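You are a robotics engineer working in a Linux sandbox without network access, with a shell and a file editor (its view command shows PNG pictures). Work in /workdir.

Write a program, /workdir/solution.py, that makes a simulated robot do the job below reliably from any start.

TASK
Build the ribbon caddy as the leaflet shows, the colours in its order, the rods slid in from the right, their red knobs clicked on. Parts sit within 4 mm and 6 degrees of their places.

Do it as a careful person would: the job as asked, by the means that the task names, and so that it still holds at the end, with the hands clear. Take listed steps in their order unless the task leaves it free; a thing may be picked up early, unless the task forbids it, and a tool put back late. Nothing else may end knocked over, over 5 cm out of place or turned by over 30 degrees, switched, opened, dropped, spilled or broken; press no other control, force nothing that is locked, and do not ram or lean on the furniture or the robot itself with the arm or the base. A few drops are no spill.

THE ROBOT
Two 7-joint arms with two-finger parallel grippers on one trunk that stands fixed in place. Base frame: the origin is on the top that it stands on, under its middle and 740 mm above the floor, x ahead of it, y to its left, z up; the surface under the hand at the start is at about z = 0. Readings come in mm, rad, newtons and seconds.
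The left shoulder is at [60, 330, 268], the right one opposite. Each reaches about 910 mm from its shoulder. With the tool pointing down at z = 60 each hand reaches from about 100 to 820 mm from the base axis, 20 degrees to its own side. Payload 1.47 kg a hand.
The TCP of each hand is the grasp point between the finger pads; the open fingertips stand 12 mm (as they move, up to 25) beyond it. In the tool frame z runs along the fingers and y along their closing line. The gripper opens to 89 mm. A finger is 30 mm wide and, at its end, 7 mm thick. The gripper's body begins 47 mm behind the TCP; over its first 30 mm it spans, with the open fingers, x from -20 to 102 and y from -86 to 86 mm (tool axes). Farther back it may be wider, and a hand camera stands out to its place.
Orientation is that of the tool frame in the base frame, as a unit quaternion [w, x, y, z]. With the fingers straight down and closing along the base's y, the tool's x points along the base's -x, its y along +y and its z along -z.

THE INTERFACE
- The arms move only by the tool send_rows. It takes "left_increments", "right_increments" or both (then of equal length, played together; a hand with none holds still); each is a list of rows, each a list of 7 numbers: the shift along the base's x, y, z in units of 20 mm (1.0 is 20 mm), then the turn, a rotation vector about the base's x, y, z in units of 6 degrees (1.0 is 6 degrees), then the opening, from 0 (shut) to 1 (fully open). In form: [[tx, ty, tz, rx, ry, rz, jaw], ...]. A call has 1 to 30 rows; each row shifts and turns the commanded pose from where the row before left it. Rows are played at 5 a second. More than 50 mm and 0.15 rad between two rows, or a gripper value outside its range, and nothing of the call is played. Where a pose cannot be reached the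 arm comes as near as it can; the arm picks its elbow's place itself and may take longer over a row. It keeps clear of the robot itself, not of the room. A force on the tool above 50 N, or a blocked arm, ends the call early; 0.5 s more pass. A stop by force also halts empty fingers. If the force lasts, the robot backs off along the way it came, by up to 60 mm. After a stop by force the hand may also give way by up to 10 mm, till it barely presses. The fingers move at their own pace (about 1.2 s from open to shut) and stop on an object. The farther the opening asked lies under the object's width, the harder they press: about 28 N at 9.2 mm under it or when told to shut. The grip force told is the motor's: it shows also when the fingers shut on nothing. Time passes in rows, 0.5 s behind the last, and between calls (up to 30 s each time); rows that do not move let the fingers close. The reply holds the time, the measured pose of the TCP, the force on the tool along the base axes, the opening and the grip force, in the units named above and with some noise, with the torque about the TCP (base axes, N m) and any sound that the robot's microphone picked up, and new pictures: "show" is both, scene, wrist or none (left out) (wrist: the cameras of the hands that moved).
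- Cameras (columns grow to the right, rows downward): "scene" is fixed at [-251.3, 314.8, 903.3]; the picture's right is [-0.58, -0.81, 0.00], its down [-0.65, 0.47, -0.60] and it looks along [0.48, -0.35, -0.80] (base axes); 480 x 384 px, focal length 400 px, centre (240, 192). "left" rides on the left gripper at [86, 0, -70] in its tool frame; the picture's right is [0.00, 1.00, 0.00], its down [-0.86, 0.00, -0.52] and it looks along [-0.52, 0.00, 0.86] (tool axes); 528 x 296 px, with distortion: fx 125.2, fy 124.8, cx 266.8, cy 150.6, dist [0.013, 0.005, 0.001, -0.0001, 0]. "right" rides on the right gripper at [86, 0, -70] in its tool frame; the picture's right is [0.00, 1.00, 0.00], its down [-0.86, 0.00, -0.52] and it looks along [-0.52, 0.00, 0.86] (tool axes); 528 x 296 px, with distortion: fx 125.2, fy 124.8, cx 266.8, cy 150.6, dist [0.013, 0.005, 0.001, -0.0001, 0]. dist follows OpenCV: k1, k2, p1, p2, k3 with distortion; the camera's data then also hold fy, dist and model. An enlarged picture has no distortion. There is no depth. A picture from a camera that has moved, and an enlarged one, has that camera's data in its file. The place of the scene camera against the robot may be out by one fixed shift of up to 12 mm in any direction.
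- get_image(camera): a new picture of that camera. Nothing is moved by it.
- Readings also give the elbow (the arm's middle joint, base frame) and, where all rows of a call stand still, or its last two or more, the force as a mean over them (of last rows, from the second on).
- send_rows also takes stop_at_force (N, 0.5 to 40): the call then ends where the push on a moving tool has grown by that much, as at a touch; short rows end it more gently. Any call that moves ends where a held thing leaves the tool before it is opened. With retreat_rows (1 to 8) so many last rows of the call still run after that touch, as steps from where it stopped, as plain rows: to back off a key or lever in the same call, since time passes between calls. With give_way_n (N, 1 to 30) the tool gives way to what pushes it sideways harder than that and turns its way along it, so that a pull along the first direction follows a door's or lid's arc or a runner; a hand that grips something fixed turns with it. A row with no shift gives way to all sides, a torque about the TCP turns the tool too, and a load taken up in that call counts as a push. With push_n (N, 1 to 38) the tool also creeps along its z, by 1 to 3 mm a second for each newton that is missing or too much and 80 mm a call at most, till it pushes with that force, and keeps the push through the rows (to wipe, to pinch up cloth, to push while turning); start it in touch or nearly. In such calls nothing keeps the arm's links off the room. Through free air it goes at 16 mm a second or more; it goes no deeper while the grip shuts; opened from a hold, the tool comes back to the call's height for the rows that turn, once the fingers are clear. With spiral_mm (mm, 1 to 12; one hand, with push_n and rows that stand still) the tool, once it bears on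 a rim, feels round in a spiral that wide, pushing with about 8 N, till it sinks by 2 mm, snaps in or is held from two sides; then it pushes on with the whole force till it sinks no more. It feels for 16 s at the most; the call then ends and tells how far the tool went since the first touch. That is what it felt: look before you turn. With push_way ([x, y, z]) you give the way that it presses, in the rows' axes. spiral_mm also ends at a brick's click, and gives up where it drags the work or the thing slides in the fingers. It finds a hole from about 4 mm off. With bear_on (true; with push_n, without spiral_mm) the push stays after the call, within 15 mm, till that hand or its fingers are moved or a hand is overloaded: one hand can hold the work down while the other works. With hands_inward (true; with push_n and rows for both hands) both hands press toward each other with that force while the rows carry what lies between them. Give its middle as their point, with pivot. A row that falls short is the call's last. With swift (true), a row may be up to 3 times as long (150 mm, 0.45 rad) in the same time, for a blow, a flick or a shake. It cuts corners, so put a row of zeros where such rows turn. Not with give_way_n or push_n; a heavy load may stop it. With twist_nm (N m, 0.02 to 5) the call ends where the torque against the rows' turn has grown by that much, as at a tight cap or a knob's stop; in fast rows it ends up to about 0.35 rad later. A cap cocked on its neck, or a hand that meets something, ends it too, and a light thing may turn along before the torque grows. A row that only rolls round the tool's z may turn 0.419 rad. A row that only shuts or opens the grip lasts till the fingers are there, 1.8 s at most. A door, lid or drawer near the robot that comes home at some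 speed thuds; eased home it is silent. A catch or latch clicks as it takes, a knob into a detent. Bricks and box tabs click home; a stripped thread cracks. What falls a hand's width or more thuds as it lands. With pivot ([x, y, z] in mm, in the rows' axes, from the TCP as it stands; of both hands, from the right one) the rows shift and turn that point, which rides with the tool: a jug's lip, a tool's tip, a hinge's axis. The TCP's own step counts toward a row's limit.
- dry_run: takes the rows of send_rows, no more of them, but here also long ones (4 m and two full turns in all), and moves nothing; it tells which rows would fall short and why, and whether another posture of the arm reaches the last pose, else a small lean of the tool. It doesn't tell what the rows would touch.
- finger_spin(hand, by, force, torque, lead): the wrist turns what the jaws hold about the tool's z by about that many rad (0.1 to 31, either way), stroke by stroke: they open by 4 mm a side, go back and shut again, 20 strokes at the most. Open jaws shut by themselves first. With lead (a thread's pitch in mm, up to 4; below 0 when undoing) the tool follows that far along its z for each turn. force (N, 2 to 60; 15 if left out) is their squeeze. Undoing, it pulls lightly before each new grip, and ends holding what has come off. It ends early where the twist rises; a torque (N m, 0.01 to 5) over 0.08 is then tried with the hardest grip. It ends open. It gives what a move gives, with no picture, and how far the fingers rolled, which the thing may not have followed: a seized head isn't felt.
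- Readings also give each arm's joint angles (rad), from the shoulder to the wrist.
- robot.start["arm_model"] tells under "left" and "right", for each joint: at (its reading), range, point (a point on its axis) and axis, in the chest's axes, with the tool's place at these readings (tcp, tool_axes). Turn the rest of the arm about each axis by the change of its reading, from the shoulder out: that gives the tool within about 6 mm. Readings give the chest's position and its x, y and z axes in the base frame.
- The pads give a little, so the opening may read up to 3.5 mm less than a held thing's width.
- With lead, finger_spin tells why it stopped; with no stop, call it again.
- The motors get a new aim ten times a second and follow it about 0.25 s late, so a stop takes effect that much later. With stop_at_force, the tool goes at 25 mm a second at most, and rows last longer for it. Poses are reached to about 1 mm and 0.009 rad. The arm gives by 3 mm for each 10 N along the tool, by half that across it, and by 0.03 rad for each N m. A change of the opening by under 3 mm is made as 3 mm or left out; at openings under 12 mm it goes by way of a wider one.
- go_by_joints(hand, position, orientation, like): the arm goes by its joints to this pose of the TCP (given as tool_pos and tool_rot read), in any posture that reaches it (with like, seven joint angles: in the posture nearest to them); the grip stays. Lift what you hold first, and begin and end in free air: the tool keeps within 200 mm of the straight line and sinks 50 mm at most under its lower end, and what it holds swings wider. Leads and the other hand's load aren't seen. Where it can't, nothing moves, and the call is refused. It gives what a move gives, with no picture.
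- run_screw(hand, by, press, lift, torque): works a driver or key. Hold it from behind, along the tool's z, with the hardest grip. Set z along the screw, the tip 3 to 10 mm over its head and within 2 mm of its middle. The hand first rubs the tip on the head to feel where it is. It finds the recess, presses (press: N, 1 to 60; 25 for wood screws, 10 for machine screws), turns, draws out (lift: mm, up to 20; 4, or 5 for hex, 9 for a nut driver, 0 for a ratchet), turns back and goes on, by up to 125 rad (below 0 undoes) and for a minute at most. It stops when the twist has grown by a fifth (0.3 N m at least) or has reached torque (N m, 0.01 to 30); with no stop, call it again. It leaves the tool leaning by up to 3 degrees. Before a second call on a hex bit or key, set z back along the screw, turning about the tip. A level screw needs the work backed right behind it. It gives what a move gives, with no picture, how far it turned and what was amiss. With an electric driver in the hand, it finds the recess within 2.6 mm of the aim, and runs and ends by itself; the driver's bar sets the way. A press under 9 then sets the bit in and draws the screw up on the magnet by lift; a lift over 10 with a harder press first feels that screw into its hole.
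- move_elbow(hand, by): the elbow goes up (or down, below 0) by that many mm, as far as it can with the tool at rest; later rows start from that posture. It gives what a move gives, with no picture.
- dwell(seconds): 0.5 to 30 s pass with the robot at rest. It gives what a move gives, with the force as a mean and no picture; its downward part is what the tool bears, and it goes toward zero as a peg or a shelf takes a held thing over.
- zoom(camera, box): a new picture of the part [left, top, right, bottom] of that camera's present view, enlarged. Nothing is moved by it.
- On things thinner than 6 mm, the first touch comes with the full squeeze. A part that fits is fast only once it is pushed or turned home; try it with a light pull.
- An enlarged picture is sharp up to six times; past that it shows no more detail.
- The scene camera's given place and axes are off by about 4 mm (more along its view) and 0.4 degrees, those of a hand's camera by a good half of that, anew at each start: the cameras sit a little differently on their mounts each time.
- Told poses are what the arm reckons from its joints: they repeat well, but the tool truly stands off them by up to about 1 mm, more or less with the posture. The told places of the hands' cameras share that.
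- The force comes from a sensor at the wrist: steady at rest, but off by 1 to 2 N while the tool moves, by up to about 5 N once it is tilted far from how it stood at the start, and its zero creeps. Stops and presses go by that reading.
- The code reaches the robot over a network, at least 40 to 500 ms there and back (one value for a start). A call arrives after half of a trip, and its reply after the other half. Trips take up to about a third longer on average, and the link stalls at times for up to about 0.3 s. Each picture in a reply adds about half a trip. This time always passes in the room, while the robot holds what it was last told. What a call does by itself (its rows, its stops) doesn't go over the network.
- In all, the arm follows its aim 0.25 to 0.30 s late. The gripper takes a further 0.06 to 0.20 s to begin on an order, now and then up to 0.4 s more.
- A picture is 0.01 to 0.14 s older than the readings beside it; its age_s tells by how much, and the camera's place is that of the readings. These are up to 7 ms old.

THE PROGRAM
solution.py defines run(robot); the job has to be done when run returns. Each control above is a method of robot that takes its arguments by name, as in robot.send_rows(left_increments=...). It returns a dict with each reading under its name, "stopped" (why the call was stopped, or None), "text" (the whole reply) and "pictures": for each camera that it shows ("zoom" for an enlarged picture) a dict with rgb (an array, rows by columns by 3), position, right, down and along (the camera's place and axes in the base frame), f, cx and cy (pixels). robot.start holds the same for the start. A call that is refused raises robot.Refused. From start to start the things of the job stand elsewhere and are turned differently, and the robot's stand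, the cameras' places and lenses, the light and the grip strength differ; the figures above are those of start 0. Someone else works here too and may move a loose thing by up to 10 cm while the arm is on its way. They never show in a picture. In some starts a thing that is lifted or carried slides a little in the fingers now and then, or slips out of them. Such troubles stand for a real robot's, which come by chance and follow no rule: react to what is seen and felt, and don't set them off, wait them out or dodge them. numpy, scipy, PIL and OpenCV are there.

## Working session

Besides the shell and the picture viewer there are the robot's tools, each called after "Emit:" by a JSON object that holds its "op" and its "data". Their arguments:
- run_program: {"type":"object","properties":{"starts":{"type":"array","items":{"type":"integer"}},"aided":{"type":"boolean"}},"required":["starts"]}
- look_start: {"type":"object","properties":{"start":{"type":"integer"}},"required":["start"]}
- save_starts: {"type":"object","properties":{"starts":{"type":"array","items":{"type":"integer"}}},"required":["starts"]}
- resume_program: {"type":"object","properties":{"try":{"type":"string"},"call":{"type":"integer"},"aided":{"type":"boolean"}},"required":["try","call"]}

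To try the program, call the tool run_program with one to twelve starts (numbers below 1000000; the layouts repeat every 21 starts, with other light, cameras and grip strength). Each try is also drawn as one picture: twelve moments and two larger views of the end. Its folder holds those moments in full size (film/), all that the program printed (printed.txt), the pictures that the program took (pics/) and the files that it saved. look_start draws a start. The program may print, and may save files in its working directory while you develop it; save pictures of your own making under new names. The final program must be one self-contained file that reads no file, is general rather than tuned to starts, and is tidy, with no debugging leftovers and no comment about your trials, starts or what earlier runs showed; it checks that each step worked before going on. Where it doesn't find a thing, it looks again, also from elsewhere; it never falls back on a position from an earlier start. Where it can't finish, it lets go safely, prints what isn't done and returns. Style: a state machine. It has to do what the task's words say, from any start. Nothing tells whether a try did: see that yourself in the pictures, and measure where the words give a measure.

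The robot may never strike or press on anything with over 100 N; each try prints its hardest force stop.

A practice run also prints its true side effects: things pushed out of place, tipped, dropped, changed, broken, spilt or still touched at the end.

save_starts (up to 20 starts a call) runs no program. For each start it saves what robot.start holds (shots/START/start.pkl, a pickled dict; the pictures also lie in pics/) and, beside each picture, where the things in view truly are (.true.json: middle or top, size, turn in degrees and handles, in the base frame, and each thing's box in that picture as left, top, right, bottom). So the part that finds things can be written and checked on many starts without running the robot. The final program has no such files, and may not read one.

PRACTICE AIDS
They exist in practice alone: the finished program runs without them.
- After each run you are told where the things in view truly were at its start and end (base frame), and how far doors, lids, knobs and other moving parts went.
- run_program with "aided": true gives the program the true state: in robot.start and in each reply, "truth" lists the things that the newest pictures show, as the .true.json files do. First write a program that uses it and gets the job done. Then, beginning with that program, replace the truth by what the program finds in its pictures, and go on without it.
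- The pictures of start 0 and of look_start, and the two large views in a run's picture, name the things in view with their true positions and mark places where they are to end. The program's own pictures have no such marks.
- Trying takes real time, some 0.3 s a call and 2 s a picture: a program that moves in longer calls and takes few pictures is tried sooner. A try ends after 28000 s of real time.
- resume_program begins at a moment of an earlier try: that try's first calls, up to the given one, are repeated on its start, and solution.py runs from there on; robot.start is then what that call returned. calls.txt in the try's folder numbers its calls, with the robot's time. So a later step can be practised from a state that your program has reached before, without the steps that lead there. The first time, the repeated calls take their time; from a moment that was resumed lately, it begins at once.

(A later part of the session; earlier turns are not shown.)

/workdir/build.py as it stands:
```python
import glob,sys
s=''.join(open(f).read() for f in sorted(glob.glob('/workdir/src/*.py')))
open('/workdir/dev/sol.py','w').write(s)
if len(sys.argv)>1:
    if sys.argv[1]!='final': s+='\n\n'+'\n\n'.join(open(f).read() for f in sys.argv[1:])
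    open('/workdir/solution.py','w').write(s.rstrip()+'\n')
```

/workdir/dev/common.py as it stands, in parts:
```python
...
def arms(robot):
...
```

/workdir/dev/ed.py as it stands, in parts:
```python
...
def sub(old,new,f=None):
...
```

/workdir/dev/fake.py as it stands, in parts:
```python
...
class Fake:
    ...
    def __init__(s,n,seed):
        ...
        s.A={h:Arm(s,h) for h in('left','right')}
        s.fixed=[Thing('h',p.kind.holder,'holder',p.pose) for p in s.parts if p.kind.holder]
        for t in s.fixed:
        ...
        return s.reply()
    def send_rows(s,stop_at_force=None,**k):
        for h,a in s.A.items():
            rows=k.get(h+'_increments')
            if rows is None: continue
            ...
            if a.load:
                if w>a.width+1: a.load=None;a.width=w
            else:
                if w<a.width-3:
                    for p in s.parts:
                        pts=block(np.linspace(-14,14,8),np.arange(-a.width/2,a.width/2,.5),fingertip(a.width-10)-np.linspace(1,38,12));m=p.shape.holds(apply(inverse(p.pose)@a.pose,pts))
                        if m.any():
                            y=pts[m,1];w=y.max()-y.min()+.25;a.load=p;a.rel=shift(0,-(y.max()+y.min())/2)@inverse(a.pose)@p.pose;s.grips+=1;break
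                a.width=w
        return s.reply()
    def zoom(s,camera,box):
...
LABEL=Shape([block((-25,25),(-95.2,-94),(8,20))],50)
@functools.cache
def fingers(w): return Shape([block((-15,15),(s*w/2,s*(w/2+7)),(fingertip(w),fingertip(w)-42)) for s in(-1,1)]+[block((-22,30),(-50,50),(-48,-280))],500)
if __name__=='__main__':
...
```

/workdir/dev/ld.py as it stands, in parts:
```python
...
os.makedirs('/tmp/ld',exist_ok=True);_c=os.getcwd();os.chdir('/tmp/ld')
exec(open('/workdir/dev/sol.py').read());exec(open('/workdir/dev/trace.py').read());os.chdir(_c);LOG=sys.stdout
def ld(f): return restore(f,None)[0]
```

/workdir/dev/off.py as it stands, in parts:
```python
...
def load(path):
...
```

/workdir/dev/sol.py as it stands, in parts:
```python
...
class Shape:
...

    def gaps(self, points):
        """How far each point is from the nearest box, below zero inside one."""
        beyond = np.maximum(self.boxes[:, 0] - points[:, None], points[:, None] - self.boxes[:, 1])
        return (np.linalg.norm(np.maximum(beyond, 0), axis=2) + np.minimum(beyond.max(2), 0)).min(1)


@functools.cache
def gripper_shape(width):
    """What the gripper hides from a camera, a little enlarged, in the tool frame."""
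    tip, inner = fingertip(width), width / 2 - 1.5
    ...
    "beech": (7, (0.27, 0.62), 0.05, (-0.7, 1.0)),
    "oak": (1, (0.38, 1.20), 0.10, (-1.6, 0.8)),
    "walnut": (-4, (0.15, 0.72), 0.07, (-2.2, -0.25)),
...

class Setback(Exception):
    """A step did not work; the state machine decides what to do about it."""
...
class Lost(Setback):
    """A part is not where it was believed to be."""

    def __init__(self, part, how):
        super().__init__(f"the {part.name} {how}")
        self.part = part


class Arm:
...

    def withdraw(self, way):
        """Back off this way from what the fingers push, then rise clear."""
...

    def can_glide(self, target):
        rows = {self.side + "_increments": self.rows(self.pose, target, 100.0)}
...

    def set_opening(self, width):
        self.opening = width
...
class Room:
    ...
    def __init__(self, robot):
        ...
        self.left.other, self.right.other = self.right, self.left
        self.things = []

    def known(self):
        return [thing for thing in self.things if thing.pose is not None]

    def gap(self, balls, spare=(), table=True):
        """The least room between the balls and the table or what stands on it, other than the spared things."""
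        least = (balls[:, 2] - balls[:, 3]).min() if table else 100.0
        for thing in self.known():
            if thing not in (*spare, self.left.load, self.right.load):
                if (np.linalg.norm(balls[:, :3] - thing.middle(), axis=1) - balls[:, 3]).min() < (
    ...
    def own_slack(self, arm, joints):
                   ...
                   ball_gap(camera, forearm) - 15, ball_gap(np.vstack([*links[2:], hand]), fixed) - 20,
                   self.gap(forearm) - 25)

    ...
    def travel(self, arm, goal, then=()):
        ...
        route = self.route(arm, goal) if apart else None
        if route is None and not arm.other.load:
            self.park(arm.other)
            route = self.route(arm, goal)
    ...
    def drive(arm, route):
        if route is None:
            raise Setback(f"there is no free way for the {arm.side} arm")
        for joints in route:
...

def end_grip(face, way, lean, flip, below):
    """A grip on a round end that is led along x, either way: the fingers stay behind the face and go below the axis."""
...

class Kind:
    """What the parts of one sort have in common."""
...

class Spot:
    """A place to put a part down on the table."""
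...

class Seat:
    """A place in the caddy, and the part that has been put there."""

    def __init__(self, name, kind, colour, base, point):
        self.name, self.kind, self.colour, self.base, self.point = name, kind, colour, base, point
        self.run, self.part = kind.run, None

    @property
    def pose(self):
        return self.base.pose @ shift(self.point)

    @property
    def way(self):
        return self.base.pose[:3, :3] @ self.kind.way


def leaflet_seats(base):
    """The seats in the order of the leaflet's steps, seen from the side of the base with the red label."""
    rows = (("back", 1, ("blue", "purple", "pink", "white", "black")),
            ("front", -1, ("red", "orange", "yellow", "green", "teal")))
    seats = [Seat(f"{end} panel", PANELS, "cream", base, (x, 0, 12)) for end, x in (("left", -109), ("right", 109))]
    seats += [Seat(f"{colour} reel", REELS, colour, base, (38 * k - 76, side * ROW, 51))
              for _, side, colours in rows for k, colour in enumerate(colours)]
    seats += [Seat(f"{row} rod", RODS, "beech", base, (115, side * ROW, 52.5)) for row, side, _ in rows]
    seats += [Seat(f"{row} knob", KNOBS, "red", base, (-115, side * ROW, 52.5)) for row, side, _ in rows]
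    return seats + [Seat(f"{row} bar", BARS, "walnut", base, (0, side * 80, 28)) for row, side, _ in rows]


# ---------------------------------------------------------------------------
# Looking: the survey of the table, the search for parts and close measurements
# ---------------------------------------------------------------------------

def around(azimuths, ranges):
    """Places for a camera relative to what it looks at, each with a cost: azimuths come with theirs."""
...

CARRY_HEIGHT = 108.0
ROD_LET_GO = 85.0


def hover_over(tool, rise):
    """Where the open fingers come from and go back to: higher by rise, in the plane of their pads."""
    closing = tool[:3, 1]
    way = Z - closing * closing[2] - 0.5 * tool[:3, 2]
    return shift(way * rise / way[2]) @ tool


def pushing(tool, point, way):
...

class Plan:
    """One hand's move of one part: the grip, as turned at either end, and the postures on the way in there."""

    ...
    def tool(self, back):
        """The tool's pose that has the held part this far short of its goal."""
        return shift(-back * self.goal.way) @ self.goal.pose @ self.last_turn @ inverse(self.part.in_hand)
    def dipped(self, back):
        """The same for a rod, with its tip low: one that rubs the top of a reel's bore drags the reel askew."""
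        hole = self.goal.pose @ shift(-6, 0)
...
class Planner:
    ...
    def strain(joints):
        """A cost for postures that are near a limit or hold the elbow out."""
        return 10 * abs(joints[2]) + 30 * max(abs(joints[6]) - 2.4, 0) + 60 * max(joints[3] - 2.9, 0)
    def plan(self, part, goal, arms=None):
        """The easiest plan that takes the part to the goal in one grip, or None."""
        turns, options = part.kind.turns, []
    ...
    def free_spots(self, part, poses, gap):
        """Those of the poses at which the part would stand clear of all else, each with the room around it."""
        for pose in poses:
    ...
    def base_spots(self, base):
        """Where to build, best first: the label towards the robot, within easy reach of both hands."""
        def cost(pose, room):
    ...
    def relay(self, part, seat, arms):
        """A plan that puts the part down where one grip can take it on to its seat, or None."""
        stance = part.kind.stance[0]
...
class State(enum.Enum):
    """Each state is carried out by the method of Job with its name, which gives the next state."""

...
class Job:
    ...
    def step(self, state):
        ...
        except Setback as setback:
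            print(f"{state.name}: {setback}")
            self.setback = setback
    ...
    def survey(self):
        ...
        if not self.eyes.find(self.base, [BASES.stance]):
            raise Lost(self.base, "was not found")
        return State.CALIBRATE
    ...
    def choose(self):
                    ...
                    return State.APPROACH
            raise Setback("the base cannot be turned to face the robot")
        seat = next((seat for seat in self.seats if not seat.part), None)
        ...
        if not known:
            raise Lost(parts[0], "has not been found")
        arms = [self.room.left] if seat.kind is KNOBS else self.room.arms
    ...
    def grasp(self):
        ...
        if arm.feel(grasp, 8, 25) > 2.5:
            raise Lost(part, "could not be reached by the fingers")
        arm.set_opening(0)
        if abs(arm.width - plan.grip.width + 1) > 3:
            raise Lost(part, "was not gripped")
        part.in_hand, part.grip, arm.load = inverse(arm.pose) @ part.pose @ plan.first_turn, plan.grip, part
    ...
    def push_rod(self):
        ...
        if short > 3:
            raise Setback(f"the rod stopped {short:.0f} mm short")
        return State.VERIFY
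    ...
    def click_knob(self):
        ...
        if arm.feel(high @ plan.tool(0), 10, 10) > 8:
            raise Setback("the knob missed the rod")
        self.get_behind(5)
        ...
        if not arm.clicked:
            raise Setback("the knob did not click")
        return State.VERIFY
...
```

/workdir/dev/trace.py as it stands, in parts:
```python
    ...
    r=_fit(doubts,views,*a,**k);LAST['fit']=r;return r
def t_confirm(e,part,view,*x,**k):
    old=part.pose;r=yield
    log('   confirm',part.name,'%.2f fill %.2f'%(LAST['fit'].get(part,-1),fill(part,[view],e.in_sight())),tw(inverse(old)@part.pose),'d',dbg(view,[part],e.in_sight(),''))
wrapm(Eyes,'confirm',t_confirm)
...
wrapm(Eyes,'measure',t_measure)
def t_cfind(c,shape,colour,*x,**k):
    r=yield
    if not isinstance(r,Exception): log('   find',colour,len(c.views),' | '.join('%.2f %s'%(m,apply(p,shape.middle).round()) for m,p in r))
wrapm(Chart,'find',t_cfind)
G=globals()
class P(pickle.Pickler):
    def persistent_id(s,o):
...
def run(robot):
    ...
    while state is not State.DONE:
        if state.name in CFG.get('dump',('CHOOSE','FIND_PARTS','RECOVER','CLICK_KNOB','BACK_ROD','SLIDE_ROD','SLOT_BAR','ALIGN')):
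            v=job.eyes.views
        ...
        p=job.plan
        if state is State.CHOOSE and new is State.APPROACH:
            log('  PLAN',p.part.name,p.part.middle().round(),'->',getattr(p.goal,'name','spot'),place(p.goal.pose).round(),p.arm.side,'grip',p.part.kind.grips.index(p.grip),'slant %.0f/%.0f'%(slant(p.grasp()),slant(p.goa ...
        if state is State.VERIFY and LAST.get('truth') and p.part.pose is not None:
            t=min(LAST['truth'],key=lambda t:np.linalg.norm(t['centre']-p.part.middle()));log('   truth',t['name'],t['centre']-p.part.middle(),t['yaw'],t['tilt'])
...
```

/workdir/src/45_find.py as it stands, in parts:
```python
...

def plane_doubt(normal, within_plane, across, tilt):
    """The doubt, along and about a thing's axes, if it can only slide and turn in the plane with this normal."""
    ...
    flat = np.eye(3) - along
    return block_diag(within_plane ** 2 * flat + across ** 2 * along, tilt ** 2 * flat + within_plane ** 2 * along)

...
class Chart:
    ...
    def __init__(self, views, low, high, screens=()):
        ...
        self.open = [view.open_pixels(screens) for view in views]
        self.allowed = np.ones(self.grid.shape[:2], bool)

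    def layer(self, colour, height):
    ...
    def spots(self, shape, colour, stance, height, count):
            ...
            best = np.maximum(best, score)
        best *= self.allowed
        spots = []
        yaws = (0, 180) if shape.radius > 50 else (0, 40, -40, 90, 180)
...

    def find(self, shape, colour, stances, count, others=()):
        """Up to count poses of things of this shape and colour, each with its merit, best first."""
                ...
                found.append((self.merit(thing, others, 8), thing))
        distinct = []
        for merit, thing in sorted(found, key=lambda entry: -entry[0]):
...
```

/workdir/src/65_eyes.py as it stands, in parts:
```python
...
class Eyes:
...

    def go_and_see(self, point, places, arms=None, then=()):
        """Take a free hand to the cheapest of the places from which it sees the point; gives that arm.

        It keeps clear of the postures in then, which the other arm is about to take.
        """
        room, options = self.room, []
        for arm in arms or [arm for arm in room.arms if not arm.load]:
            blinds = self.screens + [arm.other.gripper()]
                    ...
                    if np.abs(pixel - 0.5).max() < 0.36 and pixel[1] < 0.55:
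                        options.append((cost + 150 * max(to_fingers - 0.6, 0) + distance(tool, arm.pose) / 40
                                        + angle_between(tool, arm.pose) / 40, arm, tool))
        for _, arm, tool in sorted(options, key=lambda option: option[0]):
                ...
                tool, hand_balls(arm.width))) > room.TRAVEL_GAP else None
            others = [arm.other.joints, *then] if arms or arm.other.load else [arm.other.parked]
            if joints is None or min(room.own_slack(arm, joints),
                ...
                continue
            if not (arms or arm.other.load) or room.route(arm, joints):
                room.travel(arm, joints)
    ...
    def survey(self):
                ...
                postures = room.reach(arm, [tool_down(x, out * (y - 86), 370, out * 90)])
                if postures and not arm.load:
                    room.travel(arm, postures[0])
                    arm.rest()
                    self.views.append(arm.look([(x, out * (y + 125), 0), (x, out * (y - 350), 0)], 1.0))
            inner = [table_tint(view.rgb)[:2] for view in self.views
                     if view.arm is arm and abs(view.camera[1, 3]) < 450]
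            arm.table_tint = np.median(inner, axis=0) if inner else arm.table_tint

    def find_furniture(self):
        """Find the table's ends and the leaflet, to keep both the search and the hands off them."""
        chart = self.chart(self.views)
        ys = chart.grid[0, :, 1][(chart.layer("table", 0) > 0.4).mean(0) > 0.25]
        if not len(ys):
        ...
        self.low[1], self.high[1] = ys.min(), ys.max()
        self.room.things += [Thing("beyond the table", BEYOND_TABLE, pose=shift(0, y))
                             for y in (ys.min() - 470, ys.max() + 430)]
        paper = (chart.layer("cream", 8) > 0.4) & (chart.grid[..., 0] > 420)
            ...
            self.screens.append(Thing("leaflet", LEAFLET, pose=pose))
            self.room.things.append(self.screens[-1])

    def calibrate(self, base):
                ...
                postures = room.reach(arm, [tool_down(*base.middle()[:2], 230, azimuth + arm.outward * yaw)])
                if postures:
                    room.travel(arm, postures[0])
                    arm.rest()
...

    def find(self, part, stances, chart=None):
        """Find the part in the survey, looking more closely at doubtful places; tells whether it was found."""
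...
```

View /tmp/m.png

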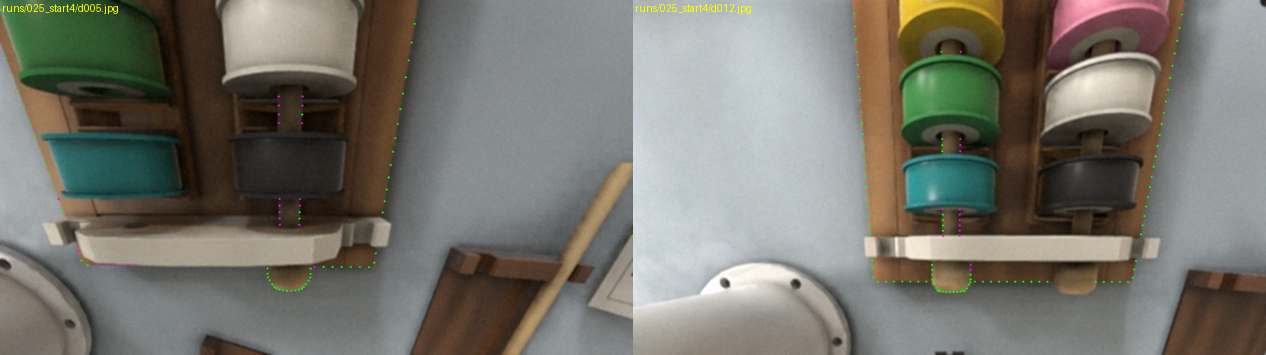

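```bash
cd /workdir && cp -r src /tmp/src_bak1 && python3 - <<'EOF'
exec(open('/workdir/dev/ed.py').read())
# ---- colours, shapes
sub('''    "oak": (1,''','''    "shaded beech": (7, (0.25, 0.65), 0.06, (-1.8, 1.0)),
    "oak": (1,''')
between_('    def gaps(self, points):','@functools.cache\ndef gripper_shape','''    def gaps(self, points):
        """How far each point is at least from the nearest solid, below zero inside one."""
        beyond = np.maximum(self.boxes[:, 0] - points[:, None], points[:, None] - self.boxes[:, 1])
        from_boxes = np.linalg.norm(np.maximum(beyond, 0), axis=2) + np.minimum(beyond.max(2), 0)
        from_faces = np.transpose([(points @ planes[:, :3].T + planes[:, 3]).max(1) for planes in self.planes])
        return np.maximum(from_boxes, from_faces).min(1)


''')
# ---- parts
between_('class Kind:','class Spot:','''class Stance:
    """A way in which a part rests, the height at which it is then best told from above, and what it lies in."""

    def __init__(self, pose, height, holder=None):
        self.pose, self.height, self.holder = pose, height, holder


class Kind:
    """What the parts of one sort have in common."""

    def __init__(self, name, shape, grips, turns, stances, way=-Z, run=0.0, edge_colour=None):
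        """The turns leave a part looking the same. It is laid out in the first of the stances, and may come to the
        others by a fall. It goes into its seat along way, over the length of run."""
        self.name, self.shape, self.grips, self.turns, self.stances = name, shape, grips, turns, stances
        self.way, self.run, self.edge_colour = way, run, edge_colour


LEANS = (0, 15, -15, 30, -30, 45, -45)
HALF_TURNS = [np.eye(4), turn(Z, 180)]
ROLLS = [turn(X, angle) for angle in range(0, 360, 15)]

BASES = Kind(
    "base", BASE,
    grips=[Grip((0, row, 34), yaw, 0, 8.5, 53, 9) for row in (-ROW, ROW) for yaw in (0, 180)],
    turns=[np.eye(4)], stances=[Stance(np.eye(4), 22)])
PANELS = Kind(
    "end panel", PANEL,
    grips=[Grip((0, 0, 52), 90, lean, corner_depth(18, lean), 12, 16) for lean in LEANS],
    turns=HALF_TURNS, run=24,
    stances=[Stance(shift(0, 0, 6), 68, PANEL_RACK), Stance(np.eye(4), 62), Stance(shift(0, 0, 6) @ turn(Y, 90), 11)])
REELS = Kind(
    "reel", REEL,
    grips=[Grip((0, 0, 0), 0, lean, corner_depth(13, lean), 54, 10) for lean in LEANS]
    + [Grip((lean / 9, 0, 0), 0, -lean, corner_depth(13, lean), 54, 10, 5) for lean in (45, -45)]
    + [Grip((0, 0, 0), 90, 0, 0, 22, 8, 30)],
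    turns=[half @ roll for half in HALF_TURNS for roll in ROLLS], run=30,
    stances=[Stance(shift(0, 0, 31), 46, TRAY), Stance(shift(0, 0, 27), 42), Stance(shift(0, 0, 11) @ turn(Y, 90), 21)])
RODS = Kind(
    "rod", ROD,
    grips=[end_grip(-1, lean, flip, below, 13 - below) for lean in (0, 15) for flip in (0, 1) for below in (13, 9)],
    turns=ROLLS, way=-X, run=262, edge_colour="shaded beech",
    stances=[Stance(shift(0, 0, 17), 17, ROD_RACK), Stance(shift(0, 0, 12) @ turn(Y, -1.7), 8.5)])
KNOBS = Kind(
    "knob", KNOB,
    grips=[end_grip(1, lean, flip, below, penalty) for flip in (0, 1)
           for lean, below, penalty in ((30, 19, 0), (45, 21, 0), (60, 22, 0), (90, 15, 0), (0, 9, 20), (-30, 4, 40))],
    turns=ROLLS, way=X, run=36, edge_colour="rosy",
    stances=[Stance(turn(Y, 90), 13), Stance(shift(0, 0, 12), 14), Stance(shift(0, 0, 22) @ turn(Y, -90), 19)])
BARS = Kind(
    "slotted bar", BAR,
    grips=[Grip((x, 0, 24), 0, lean, corner_depth(depth + abs(lean) / 8, lean), 10, 14, 15 - depth)
           for x in (-19, 19) for lean in LEANS for depth in (15, 10)],
    turns=HALF_TURNS, run=45,
    stances=[Stance(np.eye(4), 20), Stance(shift(0, 0, 5) @ turn(X, 90), 9), Stance(shift(0, 0, 24) @ turn(X, 180), 14)])


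class Part(Thing):
    """A part of the caddy. Its pose is None while it is not known, and follows the base while it has a seat."""

    def __init__(self, kind, colour, pose=None):
        super().__init__(f"{colour} {kind.name}" if kind is REELS else kind.name, kind.shape, colour, pose)
        self.kind, self.edge_colour = kind, kind.edge_colour or colour
        self.in_hand = self.grip = None
        self.holder = Thing("holder", kind.stances[0].holder)

    @property
    def pose(self):
        return self.seat.pose if self.seat else self.loose_pose

    @pose.setter
    def pose(self, pose):
        self.seat, self.loose_pose = None, pose


''')
between_('def end_grip(','class Stance:','''def end_grip(way, lean, flip, below, penalty):
    """A grip on a round end that is led along x, either way: the fingers stay behind x = 0 and go below the axis."""
    sine, cosine = np.sin(np.radians(lean)), np.cos(np.radians(lean))
    point = (-way * (2.5 + 15 * cosine), 0, 15 * sine - below)
    return Grip(point, 180 * flip, lean * way * (-1 if flip else 1), 0, 24, 14, penalty)


''')
between_('class Seat:','def leaflet_seats','''class Seat:
    """A place in the caddy for a part of this kind and colour."""

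    def __init__(self, name, kind, colour, base, point):
        self.name, self.kind, self.colour, self.base, self.point = name, kind, colour, base, point
        self.run = kind.run

    @property
    def pose(self):
        return self.base.pose @ shift(self.point)

    @property
    def way(self):
        return self.base.pose[:3, :3] @ self.kind.way

    def shortfall(self, part):
        """How far the part has yet to go along the way in."""
        return float((place(self.pose) - place(part.pose)) @ self.way)

    def misfit(self, part, back=0.0):
        """By how many mm and degrees the part is off its place, or off the place that far back on the way in."""
        pose = shift(-back * self.way) @ self.pose
        axes = 1 if len(self.kind.turns) > 2 else 3
        cosine = np.abs(np.diag(pose[:3, :3].T @ part.pose[:3, :3]))[:axes].min()
        return np.linalg.norm(part.middle() - apply(pose, part.shape.middle)), np.degrees(np.arccos(min(cosine, 1)))

    def has_entered(self, part):
        """Whether a rod or knob is so far in that it only needs pushing."""
        back = self.shortfall(part)
        return self.kind in (RODS, KNOBS) and -6 < back < self.run / 2 and self.misfit(part, back)[0] < 6


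''')
# ---- chart
between_('    def find(self, shape, colour, stances','\n\n\n' if False else '        distinct = []','''    def find(self, thing, stances, count, others=()):
        """Up to count places where the thing may be, best first: each a merit, a pose and a stance."""
        found, before = [], thing.pose
        for stance in stances:
            for thing.pose in self.spots(thing.shape, thing.colour, stance.pose, stance.height, count + 2):
                found.append((self.merit(thing, others, 8), thing.pose, stance))
        thing.pose = before
''')
s=open('/workdir/src/45_find.py').read()
s=s[:s.index('        distinct = []')]+'''        distinct, rivals = [], [other for other in others if other is not thing]
        for merit, pose, stance in sorted(found, key=lambda entry: -entry[0]):
            inner = apply(pose, thing.shape.inner)
            if all(other.shape.holds(apply(inverse(other.pose), inner)).mean() < 0.15 for other in rivals):
                distinct.append((merit, pose, stance))
                rivals.append(Thing(thing.name, thing.shape, pose=pose))
        return distinct[:count]


'''
s=s.replace("        self.allowed = np.ones(self.grid.shape[:2], bool)\n","").replace("        best *= self.allowed\n","")
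s=s.replace('''            for thing.pose in self.spots(thing.shape, thing.colour, stance.pose, stance.height, count + 2):
''','''            for pose in self.spots(thing.shape, thing.colour, stance.pose, stance.height, count + 2):
                thing.pose = pose
''')
open('/workdir/src/45_find.py','w').write(s)
# ---- eyes
s=open('/workdir/src/65_eyes.py').read()
s=s[:s.index('    def find(self, part, stances')]+'''    def is_still_there(self, part, chart):
        """Whether the survey shows the part where it is believed to be."""
        if part.seat:
            surface = [view.surface(part, self.in_sight()) for view in chart.nearest_views(part.middle())]
            return sum(map(len, surface)) < 30 or np.concatenate(surface).mean() > self.DOUBTFUL
        return part.pose is not None and chart.merit(part, self.in_sight(), 5) >= self.SURE

    def find(self, part, chart):
        """Find the part in the survey, looking more closely at doubtful places; tells whether it was found."""
        stances = part.kind.stances
        for tried in [stances] if part.grip else [stances[:1], stances[1:]]:
            for merit, pose, stance in chart.find(part, tried, 2, self.in_sight()):
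                if self.DOUBTFUL < merit and (merit < self.SURE or len(tried) > 1):
                    point = apply(pose, part.shape.middle)
                    closer = self.chart(self.close_views(point), point, part.shape.radius + 60)
                    merit, pose, stance = (closer.find(part, stances, 1, self.in_sight()) or [(0, None, None)])[0]
                if merit >= self.LIKELY:
                    part.pose = pose
                    if stance.holder and not part.grip:
                        part.holder.pose = pose
                    return True
        return False

    def confirm(self, part, views, reach):
        """Fit a part that should be resting in view."""
        others = self.in_sight()
        share = fit({part: level_doubt(part, reach)}, views, others, reach)[part]
        if share < 0.55 or fill(part, views, others) < 0.4:
            raise Lost(part, "is not where it had been seen")

    def follow_slide(self, arm, views):
        """Fit the arm's load roughly; it may have slid or turned between the pads."""
        part, others, found = arm.load, self.in_sight(), []
        doubt = plane_doubt(part.in_hand[1, :3], 6.0, 0.5, 0.5, part.kind is not KNOBS)
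        for angle, along, down in itertools.product((0, 9, -9), (0, 9, -9), (0, 9, 18, -9)):
            part.pose = arm.pose @ shift(along, 0, down) @ turn(Y, angle) @ part.in_hand
            merit = fit({part: doubt}, views, others, 7)[part] * fill(part, views, others) ** 0.5
            found.append((merit + 0.05 * (not found), part.pose))
            if merit > 0.9:
                break
        part.pose = max(found, key=lambda entry: entry[0])[1]

    def measure(self, part, base, doubt, views):
        """Fit the part and the base in the same pictures, so that the errors of the arms drop out.

        Tells whether the part was seen.
        """
        offsets = list(dict.fromkeys(view.offset for view in views))[1:]
        base.pose = flat_pose(*place(base.pose)[:2], heading(base.pose[:3, 0]))
        shares = fit({base: level_doubt(base, 2.0, 0.7, 0.15), part: doubt}, views, self.in_sight(), 5.0, offsets)
        return min(shares.values()) > 0.55 and fill(part, views, self.in_sight()) > 0.25


'''
open('/workdir/src/65_eyes.py','w').write(s)
sub('''def plane_doubt(normal, within_plane, across, tilt):''','''def plane_doubt(normal, within_plane, across, tilt, turns=True):''')
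sub('''    return block_diag(within_plane ** 2 * flat + across ** 2 * along, tilt ** 2 * flat + within_plane ** 2 * along)''',
'''    twist = within_plane if turns else tilt
    return block_diag(within_plane ** 2 * flat + across ** 2 * along, tilt ** 2 * flat + twist ** 2 * along)''')
sub('''                if postures and not arm.load:
''','''                if postures:
''')
sub('''(x, out * (y - 350), 0)], 1.0))
''','''(x, out * (y - 350), 0)], 1.0))
                    self.views[-1].grippers += [Thing("load", one.load.shape, pose=one.load.pose)
                                                for one in room.arms if one.load]
''')
sub('''cost + 150 * max(to_fingers - 0.6, 0) + distance(tool, arm.pose) / 40
                                        + angle_between(tool, arm.pose) / 40, arm, tool))''','''cost + 150 * max(to_fingers - 0.6, 0) + 100 * max(0.3 - pixel[1], 0)
                                        + (distance(tool, arm.pose) + angle_between(tool, arm.pose)) / 40, arm, tool))''')
# ---- arm, room
between_('    def can_glide(self','    def set_opening','''    def search(self, way):
        """Feel round for the opening that the load has missed, and press it in."""
        self.play(self.still_rows(10), push_n=6, push_way=way.tolist(), spiral_mm=2.5)

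''')
sub('''                   self.gap(forearm) - 25)''','''                   ball_gap(hand, links[0]) - 27, self.gap(forearm) - 25)''')
sub('''        if route is None and not arm.other.load:
''','''        if route is None:
''')
EOF
cat > src/70_plan.py <<'EOF'
# ---------------------------------------------------------------------------
# Planning: which hand takes a part, by which grip, and where it can be put
# ---------------------------------------------------------------------------

CARRY_HEIGHT = 108.0


class Plan:
    """One hand's move of one part: the grip, as turned at either end, and the postures on the way in there."""

    def __init__(self, part, goal, arm, grip, turns, postures):
        self.part, self.goal, self.arm, self.grip = part, goal, arm, grip
        self.first_turn, self.last_turn = (part.kind.turns[k] for k in turns)
        self.pick_postures, self.put_postures = postures
        self.choice = part, arm, grip, turns[0]

    def grasp(self):
        return self.part.pose @ self.first_turn @ self.grip.pose

    def hover(self):
        return hover_over(self.grasp(), max(CARRY_HEIGHT - self.part.lowest(), 60))

    def tool(self, back):
        """The tool's pose that has the held part this far short of its goal."""
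        return shift(-back * self.goal.way) @ self.goal.pose @ self.last_turn @ inverse(self.part.in_hand)

    def dipped(self, back):
        """The same for a rod, with its tip low: one that rubs the top of a reel's bore drags the reel askew."""
        hole = self.goal.pose @ shift(-6, 0)
        dip = np.degrees(2.3 / max(239 - back, 90))
        return hole @ turn(Y, -dip) @ inverse(hole) @ self.tool(back)


class Push:
    """How a hand's shut fingers come behind a rod or knob and push it towards its seat."""

    def __init__(self, part, seat, arm, attitude):
        self.part, self.goal, self.arm, self.postures = part, seat, arm, None
        self.choice = part, arm, attitude
        lean, roll, flip = attitude
        way = seat.way
        tool = turn(Z, heading(way)) @ turn(X, roll) @ turn(Y, -lean) @ tool_down(0, 0, 0, 180 * flip)
        side = -1 if flip else 1
        corner, spot = apply(tool, [(15 * side, 0, fingertip(0)), (12 * side, 0, fingertip(0) - 5)])
        end = min(apply(seat.pose, part.shape.corners * X), key=way.dot)
        self.home = shift(end - spot + way * ((spot - corner) @ way)) @ tool
        self.behind = shift(-(max(seat.shortfall(part), 0) + 10) * way) @ self.home
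        self.hover = hover_over(self.behind, 80)


class Planner:
    MOST_SLANT = 66.0

    def __init__(self, room):
        self.room = room
        self.failed = collections.Counter()

    def pick_postures(self, arm, part, grip, tool):
        hover = hover_over(tool, max(CARRY_HEIGHT - part.lowest(), 60))
        poses = [between(hover, tool, share) for share in (0, 0.5, 0.8, 1)]
        fits = all(self.room.hand_fits(pose, grip.opening, [part]) for pose in poses[::-1])
        return self.room.reach(arm, poses) if fits else None

    def put_postures(self, arm, part, grip, tool, goal):
        entry = shift(-goal.run * goal.way) @ tool
        lowest = apply(shift(-goal.run * goal.way) @ goal.pose, part.shape.corners)[:, 2].min()
        poses = [shift(0, 0, CARRY_HEIGHT + 8 - lowest) @ entry]
        poses += [between(entry, tool, share) for share in np.linspace(0, 1, 2 + int(goal.run / 70))]
        fits = all(self.room.hand_fits(pose, grip.width + 5, [part], part.kind is BARS) for pose in poses[::-1])
        return self.room.reach(arm, poses) if fits else None

    @staticmethod
    def strain(joints):
        """A cost for postures that are near a limit or hold the elbow out."""
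        return 10 * abs(joints[2]) + 30 * max(abs(joints[6]) - 2.4, 0) + 60 * max(joints[3] - 2.9, 0)

    def arms_for(self, goal):
        """A knob goes on by the left hand, since the right one has to hold the rod against it."""
        return [self.room.left] if isinstance(goal, Seat) and goal.kind is KNOBS else self.room.arms

    def plan(self, part, goal):
        """The easiest plan that takes the part to the goal in one grip, or None."""
        turns, options = part.kind.turns, []
        for grip in part.kind.grips:
            firsts, lasts = ([(slant(pose @ one @ grip.pose), k) for k, one in enumerate(turns)
                              if slant(pose @ one @ grip.pose) < self.MOST_SLANT] for pose in (part.pose, goal.pose))
            for arm in self.arms_for(goal):
                stretch = sum(abs(np.linalg.norm((place(pose) - arm.kinematics.shoulder)[:2]) - 380) / 20
                              for pose in (part.pose, goal.pose))
                options += [(stretch + grip.penalty + first_slant + 1.2 * last_slant
                             + 25 * self.failed[part, arm, grip, first], arm, grip, first, last)
                            for first_slant, first in firsts for last_slant, last in lasts]

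        @functools.cache
        def pick(arm, grip, k):
            return self.pick_postures(arm, part, grip, part.pose @ turns[k] @ grip.pose)

        @functools.cache
        def put(arm, grip, k):
            return self.put_postures(arm, part, grip, goal.pose @ turns[k] @ grip.pose, goal)

        best, least = None, np.inf
        for cost, arm, grip, first, last in sorted(options, key=lambda option: option[0]):
            if cost < least and put(arm, grip, last) and pick(arm, grip, first):
                postures = pick(arm, grip, first), put(arm, grip, last)
                start, end = postures[0][-1], postures[1][-1]
                cost += self.strain(start) + self.strain(end) + 2 * abs(start[6] - end[6])
                if cost < least:
                    best, least = Plan(part, goal, arm, grip, (first, last), postures), cost
        return best

    def onward(self, arm, goal):
        """A plan that takes the arm's load to the goal as it is held now, or None."""
        part = arm.load
        tools = [goal.pose @ one @ inverse(part.in_hand) for one in part.kind.turns]
        for k in np.argsort([slant(tool) + angle_between(tool, arm.pose) / 4 for tool in tools]):
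            postures = slant(tools[k]) < self.MOST_SLANT and self.put_postures(arm, part, part.grip, tools[k], goal)
            if postures:
                return Plan(part, goal, arm, part.grip, (k, k), (None, postures))
        return None

    def pushes(self, part, seat, arm):
        """The ways, easiest first, in which this arm can push a rod or knob home."""
        def cost(attitude):
            return attitude[0] + 1.2 * abs(attitude[1]) + 25 * self.failed[part, arm, attitude]

        for attitude in sorted(itertools.product((0, 15, 30, 45, 60), (0, 15, -15, 30, -30, 45, -45), (1, 0)), key=cost):
            push = Push(part, seat, arm, attitude)
            poses = [push.hover, push.behind, push.home]
            if all(self.room.hand_fits(pose, 0, [part]) for pose in poses):
                push.postures = self.room.reach(arm, poses)
                if push.postures:
                    yield push

    def backing(self, rod, plan, postures):
        """How the free hand can hold the rod while the plan's arm goes through these postures, or None."""
        backer = plan.arm.other
        return next((push for push in self.pushes(rod, rod.seat, backer)
                     if all(self.room.mutual_slack(backer, own, other) > 0
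                            for own in push.postures for other in postures)), None)

    def free_spots(self, part, poses, gap):
        """Those of the poses at which the part would stand clear of all else, each with the room around it."""
        for pose in poses:
            room = self.room.gap(moved_balls(pose, part.shape.balls), [part], table=False)
            if room > gap:
                yield pose, room

    def sites(self, base):
        """Where to build, best first: the label towards the robot, within easy reach of both hands."""
        def cost(pose, room):
            x, y, _ = place(pose)
            return (abs(x - 345) / 3 + abs(y - 20) / 8 + abs(wrap(heading(pose[:3, 1])))
                    + 2 * max(35 - room, 0) + 35 * (pose is not base.pose))

        poses = [flat_pose(x, y, yaw) for x in range(230, 410, 15) for y in range(-220, 241, 15)
                 for yaw in (-105, -90, -75)]
        if abs(heading(base.pose[:3, 1])) < 20 and base.lowest() < 10:
            poses.append(base.pose)
        return [Spot(pose) for pose, _ in sorted(self.free_spots(base, poses, 6), key=lambda spot: cost(*spot))[:30]]

    def resting_spots(self, part, stance):
        """Free places on the table for the part in this stance, those that both hands reach easily first."""
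        level = shift(-apply(stance.pose, part.shape.middle) * (1, 1, 0)) @ stance.pose
        poses = [flat_pose(x, y, yaw) @ level for x in range(150, 480, 30) for y in range(-400, 401, 30)
                 for yaw in (0, 90)]
        spots = sorted(self.free_spots(part, poses, 30), key=lambda spot: np.linalg.norm(
            apply(spot[0], part.shape.middle) - (380, 100, 0)) - 3 * min(spot[1], 70))
        return [Spot(pose) for pose, _ in spots[:40]]

    def relay(self, part, seat):
        """A plan that puts the part down where one grip can take it on to its seat, or None."""
        present = part.pose
        for stance in part.kind.stances:
            for spot in [] if stance.holder else self.resting_spots(part, stance):
                part.pose = spot.pose
                onward = self.plan(part, seat)
                part.pose = present
                plan = onward and self.plan(part, spot)
                if plan:
                    return plan
        return None

    def put_down(self, arm):
        """A plan that puts the arm's load on the table, or None."""
        part = arm.load
        spots = self.sites(part) if part.kind is BASES else (
            spot for stance in part.kind.stances if not stance.holder for spot in self.resting_spots(part, stance))
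        return next(filter(None, (self.onward(arm, spot) for spot in spots)), None)


EOF
cat > src/80_job.py <<'EOF'
# ---------------------------------------------------------------------------
# The job, as a state machine
# ---------------------------------------------------------------------------

class State(enum.Enum):
    """Each state is carried out by the method of Job with its name, which gives the next state."""

    SURVEY = enum.auto()
    CALIBRATE = enum.auto()
    FIND_PARTS = enum.auto()
    CHOOSE = enum.auto()
    CHOOSE_SITE = enum.auto()
    APPROACH = enum.auto()
    GRASP = enum.auto()
    CARRY = enum.auto()
    SET_DOWN = enum.auto()
    ALIGN = enum.auto()
    LOWER = enum.auto()
    SLIDE_ROD = enum.auto()
    PUSH_ROD = enum.auto()
    FIT_KNOB = enum.auto()
    CLICK_KNOB = enum.auto()
    VERIFY = enum.auto()
    INSPECT = enum.auto()
    RECOVER = enum.auto()
    FINISH = enum.auto()
    DONE = enum.auto()


class Job:
    PATIENCE, PATIENCE_IN_ALL = 8, 40  # setbacks over one part, and over the whole job
    TOLERANCE = 3.5, 5.5  # mm, degrees

    def __init__(self, robot):
        self.room = Room(robot)
        self.eyes, self.planner = Eyes(self.room), Planner(self.room)
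        self.base = Part(BASES, "oak")
        self.seats = leaflet_seats(self.base)
        self.parts = [Part(seat.kind, seat.colour) for seat in self.seats]
        self.room.things += [self.base, *self.parts, *(part.holder for part in self.parts)]
        self.is_calibrated = self.base_is_set = False
        self.plan = self.setback = None
        self.setbacks = self.setbacks_in_all = 0

    def step(self, state):
        try:
            return getattr(self, state.name.lower())()
        except Setback as setback:
            print(f"{state.name}: {setback}")
            self.setback = setback
            return State.RECOVER

    def open_seats(self):
        return [seat for seat in self.seats if all(part.seat is not seat for part in self.parts)]

    def candidates(self, seat):
        """The loose parts that suit the seat and have been found, nearest first."""
        parts = [part for part in self.parts if (part.kind, part.colour) == (seat.kind, seat.colour)
                 and not part.seat and part.pose is not None]
        return sorted(parts, key=lambda part: (not seat.has_entered(part), distance(part.pose, seat.pose)))

    def is_threaded(self, part):
        """Whether the part is a rod in the caddy or is held by one, so that it cannot be lifted out."""
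        if part.seat and part.kind in (PANELS, REELS):
            return any(rod.kind is RODS and self.is_threaded(rod) and part.gap(moved_balls(rod.pose, ROD.balls)) < 0
                       for rod in self.parts)
        return part.pose is not None and any(seat.kind is part.kind and seat.has_entered(part) for seat in self.seats)

    def is_weary(self, beyond=0):
        return self.setbacks > self.PATIENCE + beyond or self.setbacks_in_all > self.PATIENCE_IN_ALL + beyond

    # -- Taking stock ---------------------------------------------------------

    def survey(self):
        """Picture the table and find the base on it."""
        eyes, base = self.eyes, self.base
        eyes.survey()
        chart = eyes.chart(eyes.views)
        eyes.find_furniture(chart)
        if base not in self.room.loads() and not eyes.is_still_there(base, chart):
            if not eyes.find(base, chart):
                raise Lost(base, "was not found")
            base.pose = max((base.pose @ half for half in HALF_TURNS), key=lambda pose: pose[0, 1])
            self.base_is_set = any(part.seat for part in self.parts)
        return State.FIND_PARTS if self.is_calibrated else State.CALIBRATE

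    def calibrate(self):
        self.eyes.calibrate(self.base)
        self.is_calibrated = True
        return State.FIND_PARTS

    def find_parts(self):
        """Find each part that is not, or no longer, where it was believed to be."""
        chart = self.eyes.chart(self.eyes.views)
        free = [part for part in self.parts if part not in self.room.loads() and not self.is_threaded(part)]
        missing = [part for part in free if not self.eyes.is_still_there(part, chart)]
        for part in missing:
            part.pose = None
        for part in sorted(missing, key=lambda part: (part.colour == "black", part.kind is KNOBS)):
            self.eyes.find(part, chart)
        return State.CHOOSE

    # -- Deciding -------------------------------------------------------------

    def choose(self):
        """Plan the next step of the leaflet."""
        planner, seats = self.planner, self.open_seats()
        self.plan = None
        for arm in self.room.arms:
            if arm.load:
                grip_anew = self.setbacks % 3 == 0 or self.is_weary() or arm.load not in self.candidates(seats[0])
                self.plan = (not grip_anew and planner.onward(arm, seats[0])) or planner.put_down(arm)
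                if not self.plan:
                    raise Setback(f"there is no place to put the {arm.load.name}")
                return State.CARRY
        if not seats:
            return State.INSPECT
        if self.is_weary():
            return State.FINISH
        if not self.base_is_set:
            return State.CHOOSE_SITE
        seat, parts = seats[0], self.candidates(seats[0])
        if not parts:
            raise Lost(seat, "has not been found")
        if seat.has_entered(parts[0]):
            return State.PUSH_ROD if seat.kind is RODS else State.CLICK_KNOB
        plans = (make(part, seat) for make in (planner.plan, planner.relay) for part in parts)
        self.plan = next(filter(None, plans), None)
        if not self.plan:
            raise Lost(seat, "cannot be gripped as it lies")
        return State.APPROACH

    def choose_site(self):
        """Plan to stand the base with its label towards the robot, unless it stands well as it is."""
        self.eyes.read_label(self.base)
        for spot in self.planner.sites(self.base):
            if spot.pose is self.base.pose:
                self.base_is_set = True
                return State.CHOOSE
            self.plan = self.planner.plan(self.base, spot)
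            if self.plan:
                return State.APPROACH
        raise Lost(self.base, "cannot be turned to face the robot")

    # -- Fetching a part ------------------------------------------------------

    def approach(self):
        """Go over the part and see that it is still there."""
        plan, arm, part = self.plan, self.plan.arm, self.plan.part
        self.room.travel(arm, plan.pick_postures[0], plan.pick_postures)
        arm.set_opening(plan.grip.opening)
        self.eyes.confirm(part, [arm.look(part.corners(), 1.3)], 7)
        arm.move(between(plan.hover(), plan.grasp(), 0.5))
        self.eyes.confirm(part, [arm.look(part.corners(), 1.2)], 3)
        return State.GRASP

    def grasp(self):
        plan, arm, part = self.plan, self.plan.arm, self.plan.part
        hover = plan.hover()
        if arm.feel(plan.grasp(), 8, 25) > 2.5:
            raise Lost(part, "could not be reached by the fingers")
        arm.set_opening(0)
        if abs(arm.width - plan.grip.width + 1) > 3:
            raise Lost(part, "was not gripped")
        part.in_hand, part.grip, arm.load = inverse(arm.pose) @ part.pose @ plan.first_turn, plan.grip, part
        arm.move(shift(0, 0, 25) @ arm.pose, 40)
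        arm.move(hover)
        return State.CARRY

    def carry(self):
        plan = self.plan
        self.room.travel(plan.arm, plan.put_postures[0], plan.put_postures)
        return State.SET_DOWN if isinstance(plan.goal, Spot) else State.ALIGN

    def set_down(self):
        """Put the load on the table."""
        plan, arm, part = self.plan, self.plan.arm, self.plan.part
        arm.move(plan.tool(45))
        if arm.feel(plan.tool(-12), 11 if part is self.base else 5, 15) > 12 + 20:
            raise Lost(part, "met something above the table")
        arm.let_go(plan.goal.pose)
        self.eyes.confirm(part, [arm.look(part.corners(), 1.3)], 7)
        self.base_is_set = True
        return State.CHOOSE

    # -- Putting it in --------------------------------------------------------

    def align(self):
        """Bring the load before its seat, and measure where the two truly are."""
        plan, arm, part, base, eyes = self.plan, self.plan.arm, self.plan.part, self.base, self.eyes
        entry = plan.tool(plan.goal.run + 8 * (part.kind in (PANELS, REELS)))
        leading = (-235, 0, 0) if part.kind is RODS else part.shape.middle
        watchers = [arm]
        if part.kind is not REELS:
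            azimuths = [(heading(entry[:3, 1]) + off, abs(abs(wrap(off, 180)) - 20)) for off in range(0, 360, 20)]
            places = around(azimuths, ((170, 140), (150, 190), (230, 180), (300, 240)))
            watchers.append(eyes.go_and_see(apply(entry @ part.in_hand, leading), places, arm.other, plan.put_postures))
        eyes.confirm(base, [watchers[-1].look(base.corners(), 1.1)], 7)
        if arm.feel(entry, 6, 25) > 3:
            raise Lost(part, "met something on the way to its seat")
        views = []
        for watcher in watchers:
            views.append(watcher.look(np.vstack([part.corners(), base.corners()]), 1.05))
            if part.kind in (REELS, KNOBS) or part.kind is RODS and watcher is not arm:
                detail = apply(part.pose, leading) + block((-30, 30), (-30, 30), (-30, 30))
                views.append(watcher.look(detail, 1.0, views[-1].offset))
        believed = part.pose
        eyes.follow_slide(arm, views)
        if not eyes.measure(part, base, plane_doubt(part.in_hand[1, :3], 4.0, 0.5, 0.5, part.kind is not KNOBS), views):
            raise Setback(f"the {part.name} is not seen clearly before its seat")
        part.in_hand = inverse(arm.pose) @ part.pose
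        if distance(believed, part.pose) > 4.5 or angle_between(believed, part.pose) > 4:
            raise Setback(f"the {part.name} has slid in the fingers")
        return {RODS: State.SLIDE_ROD, KNOBS: State.FIT_KNOB}.get(part.kind, State.LOWER)

    def lower(self):
        """Lower a panel, reel or bar into its seat."""
        plan, arm, part, seat = self.plan, self.plan.arm, self.plan.part, self.plan.goal
        arm.settle(plan.tool(seat.run - 8))
        arm.feel(plan.tool(-4), 5, 12)
        if seat.shortfall(part) > 3.5:
            arm.search(seat.way)
            arm.ease(-seat.way)
        short = seat.shortfall(part)
        if short > 3.5:
            raise Setback(f"the {part.name} stopped {short:.0f} mm short")
        arm.let_go(seat.pose)
        return State.VERIFY

    def slide_rod(self):
        """Lead a rod in until the caddy bears it."""
        plan, arm, rod, seat = self.plan, self.plan.arm, self.plan.part, self.plan.goal
        arm.settle(plan.dipped(252))
        arm.thread([plan.dipped(back) for back in np.linspace(252, 85, 8)], 4)
        short = seat.shortfall(rod)
        if short > 125:
            arm.thread([plan.dipped(back) for back in np.linspace(short, seat.run, 6)], 15)
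            raise Setback(f"the rod stopped {short:.0f} mm short")
        arm.let_go(shift(-short * seat.way) @ seat.pose)
        return State.PUSH_ROD

    def push_rod(self):
        """Push the rod home with the shut fingers: loose, it finds its own way through the last holes."""
        seat = self.open_seats()[0]
        rod = self.candidates(seat)[0]
        self.plan = push = next((push for arm in self.room.arms[::-1] for push in self.planner.pushes(rod, seat, arm)), None)
        arm = self.get_behind(push)
        arm.thread([between(arm.pose, push.home, share) for share in np.linspace(0, 1, 4)], 4)
        short = (place(push.home) - place(arm.pose)) @ seat.way
        rod.pose = shift(-short * seat.way) @ seat.pose
        arm.withdraw(-seat.way)
        if short > 3:
            raise Setback(f"the rod stopped {short:.0f} mm short")
        return State.VERIFY

    def fit_knob(self):
        """Stick a knob on the tip of its rod, with the other hand behind the rod's head."""
        plan, arm, knob, seat = self.plan, self.plan.arm, self.plan.part, self.plan.goal
        backer = self.get_behind(self.planner.backing(self.rod_of(seat), plan, plan.put_postures[1:]))
        high = shift(0, 0, 0.7)  # the rod can give upwards, but not downwards
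        arm.settle(high @ plan.tool(20))
        arm.feel(high @ plan.tool(0), 10, 10)
        short = seat.shortfall(knob)
        arm.ease(-seat.way)
        backer.withdraw(seat.way)
        if short > 8:
            arm.move(plan.tool(seat.run), 30)
            raise Setback("the knob missed the rod")
        arm.let_go(shift(-short * seat.way) @ seat.pose)
        return State.CLICK_KNOB

    def click_knob(self):
        """Press knob and rod together between the shut fingers of both hands, which push harder than a grip holds."""
        planner, seat = self.planner, self.open_seats()[0]
        knob, backing = self.candidates(seat)[0], None
        for self.plan in planner.pushes(knob, seat, self.room.left):
            backing = planner.backing(self.rod_of(seat), self.plan, self.plan.postures)
            if backing:
                break
        if not backing:
            raise Setback("the hands cannot get at both ends of the rod")
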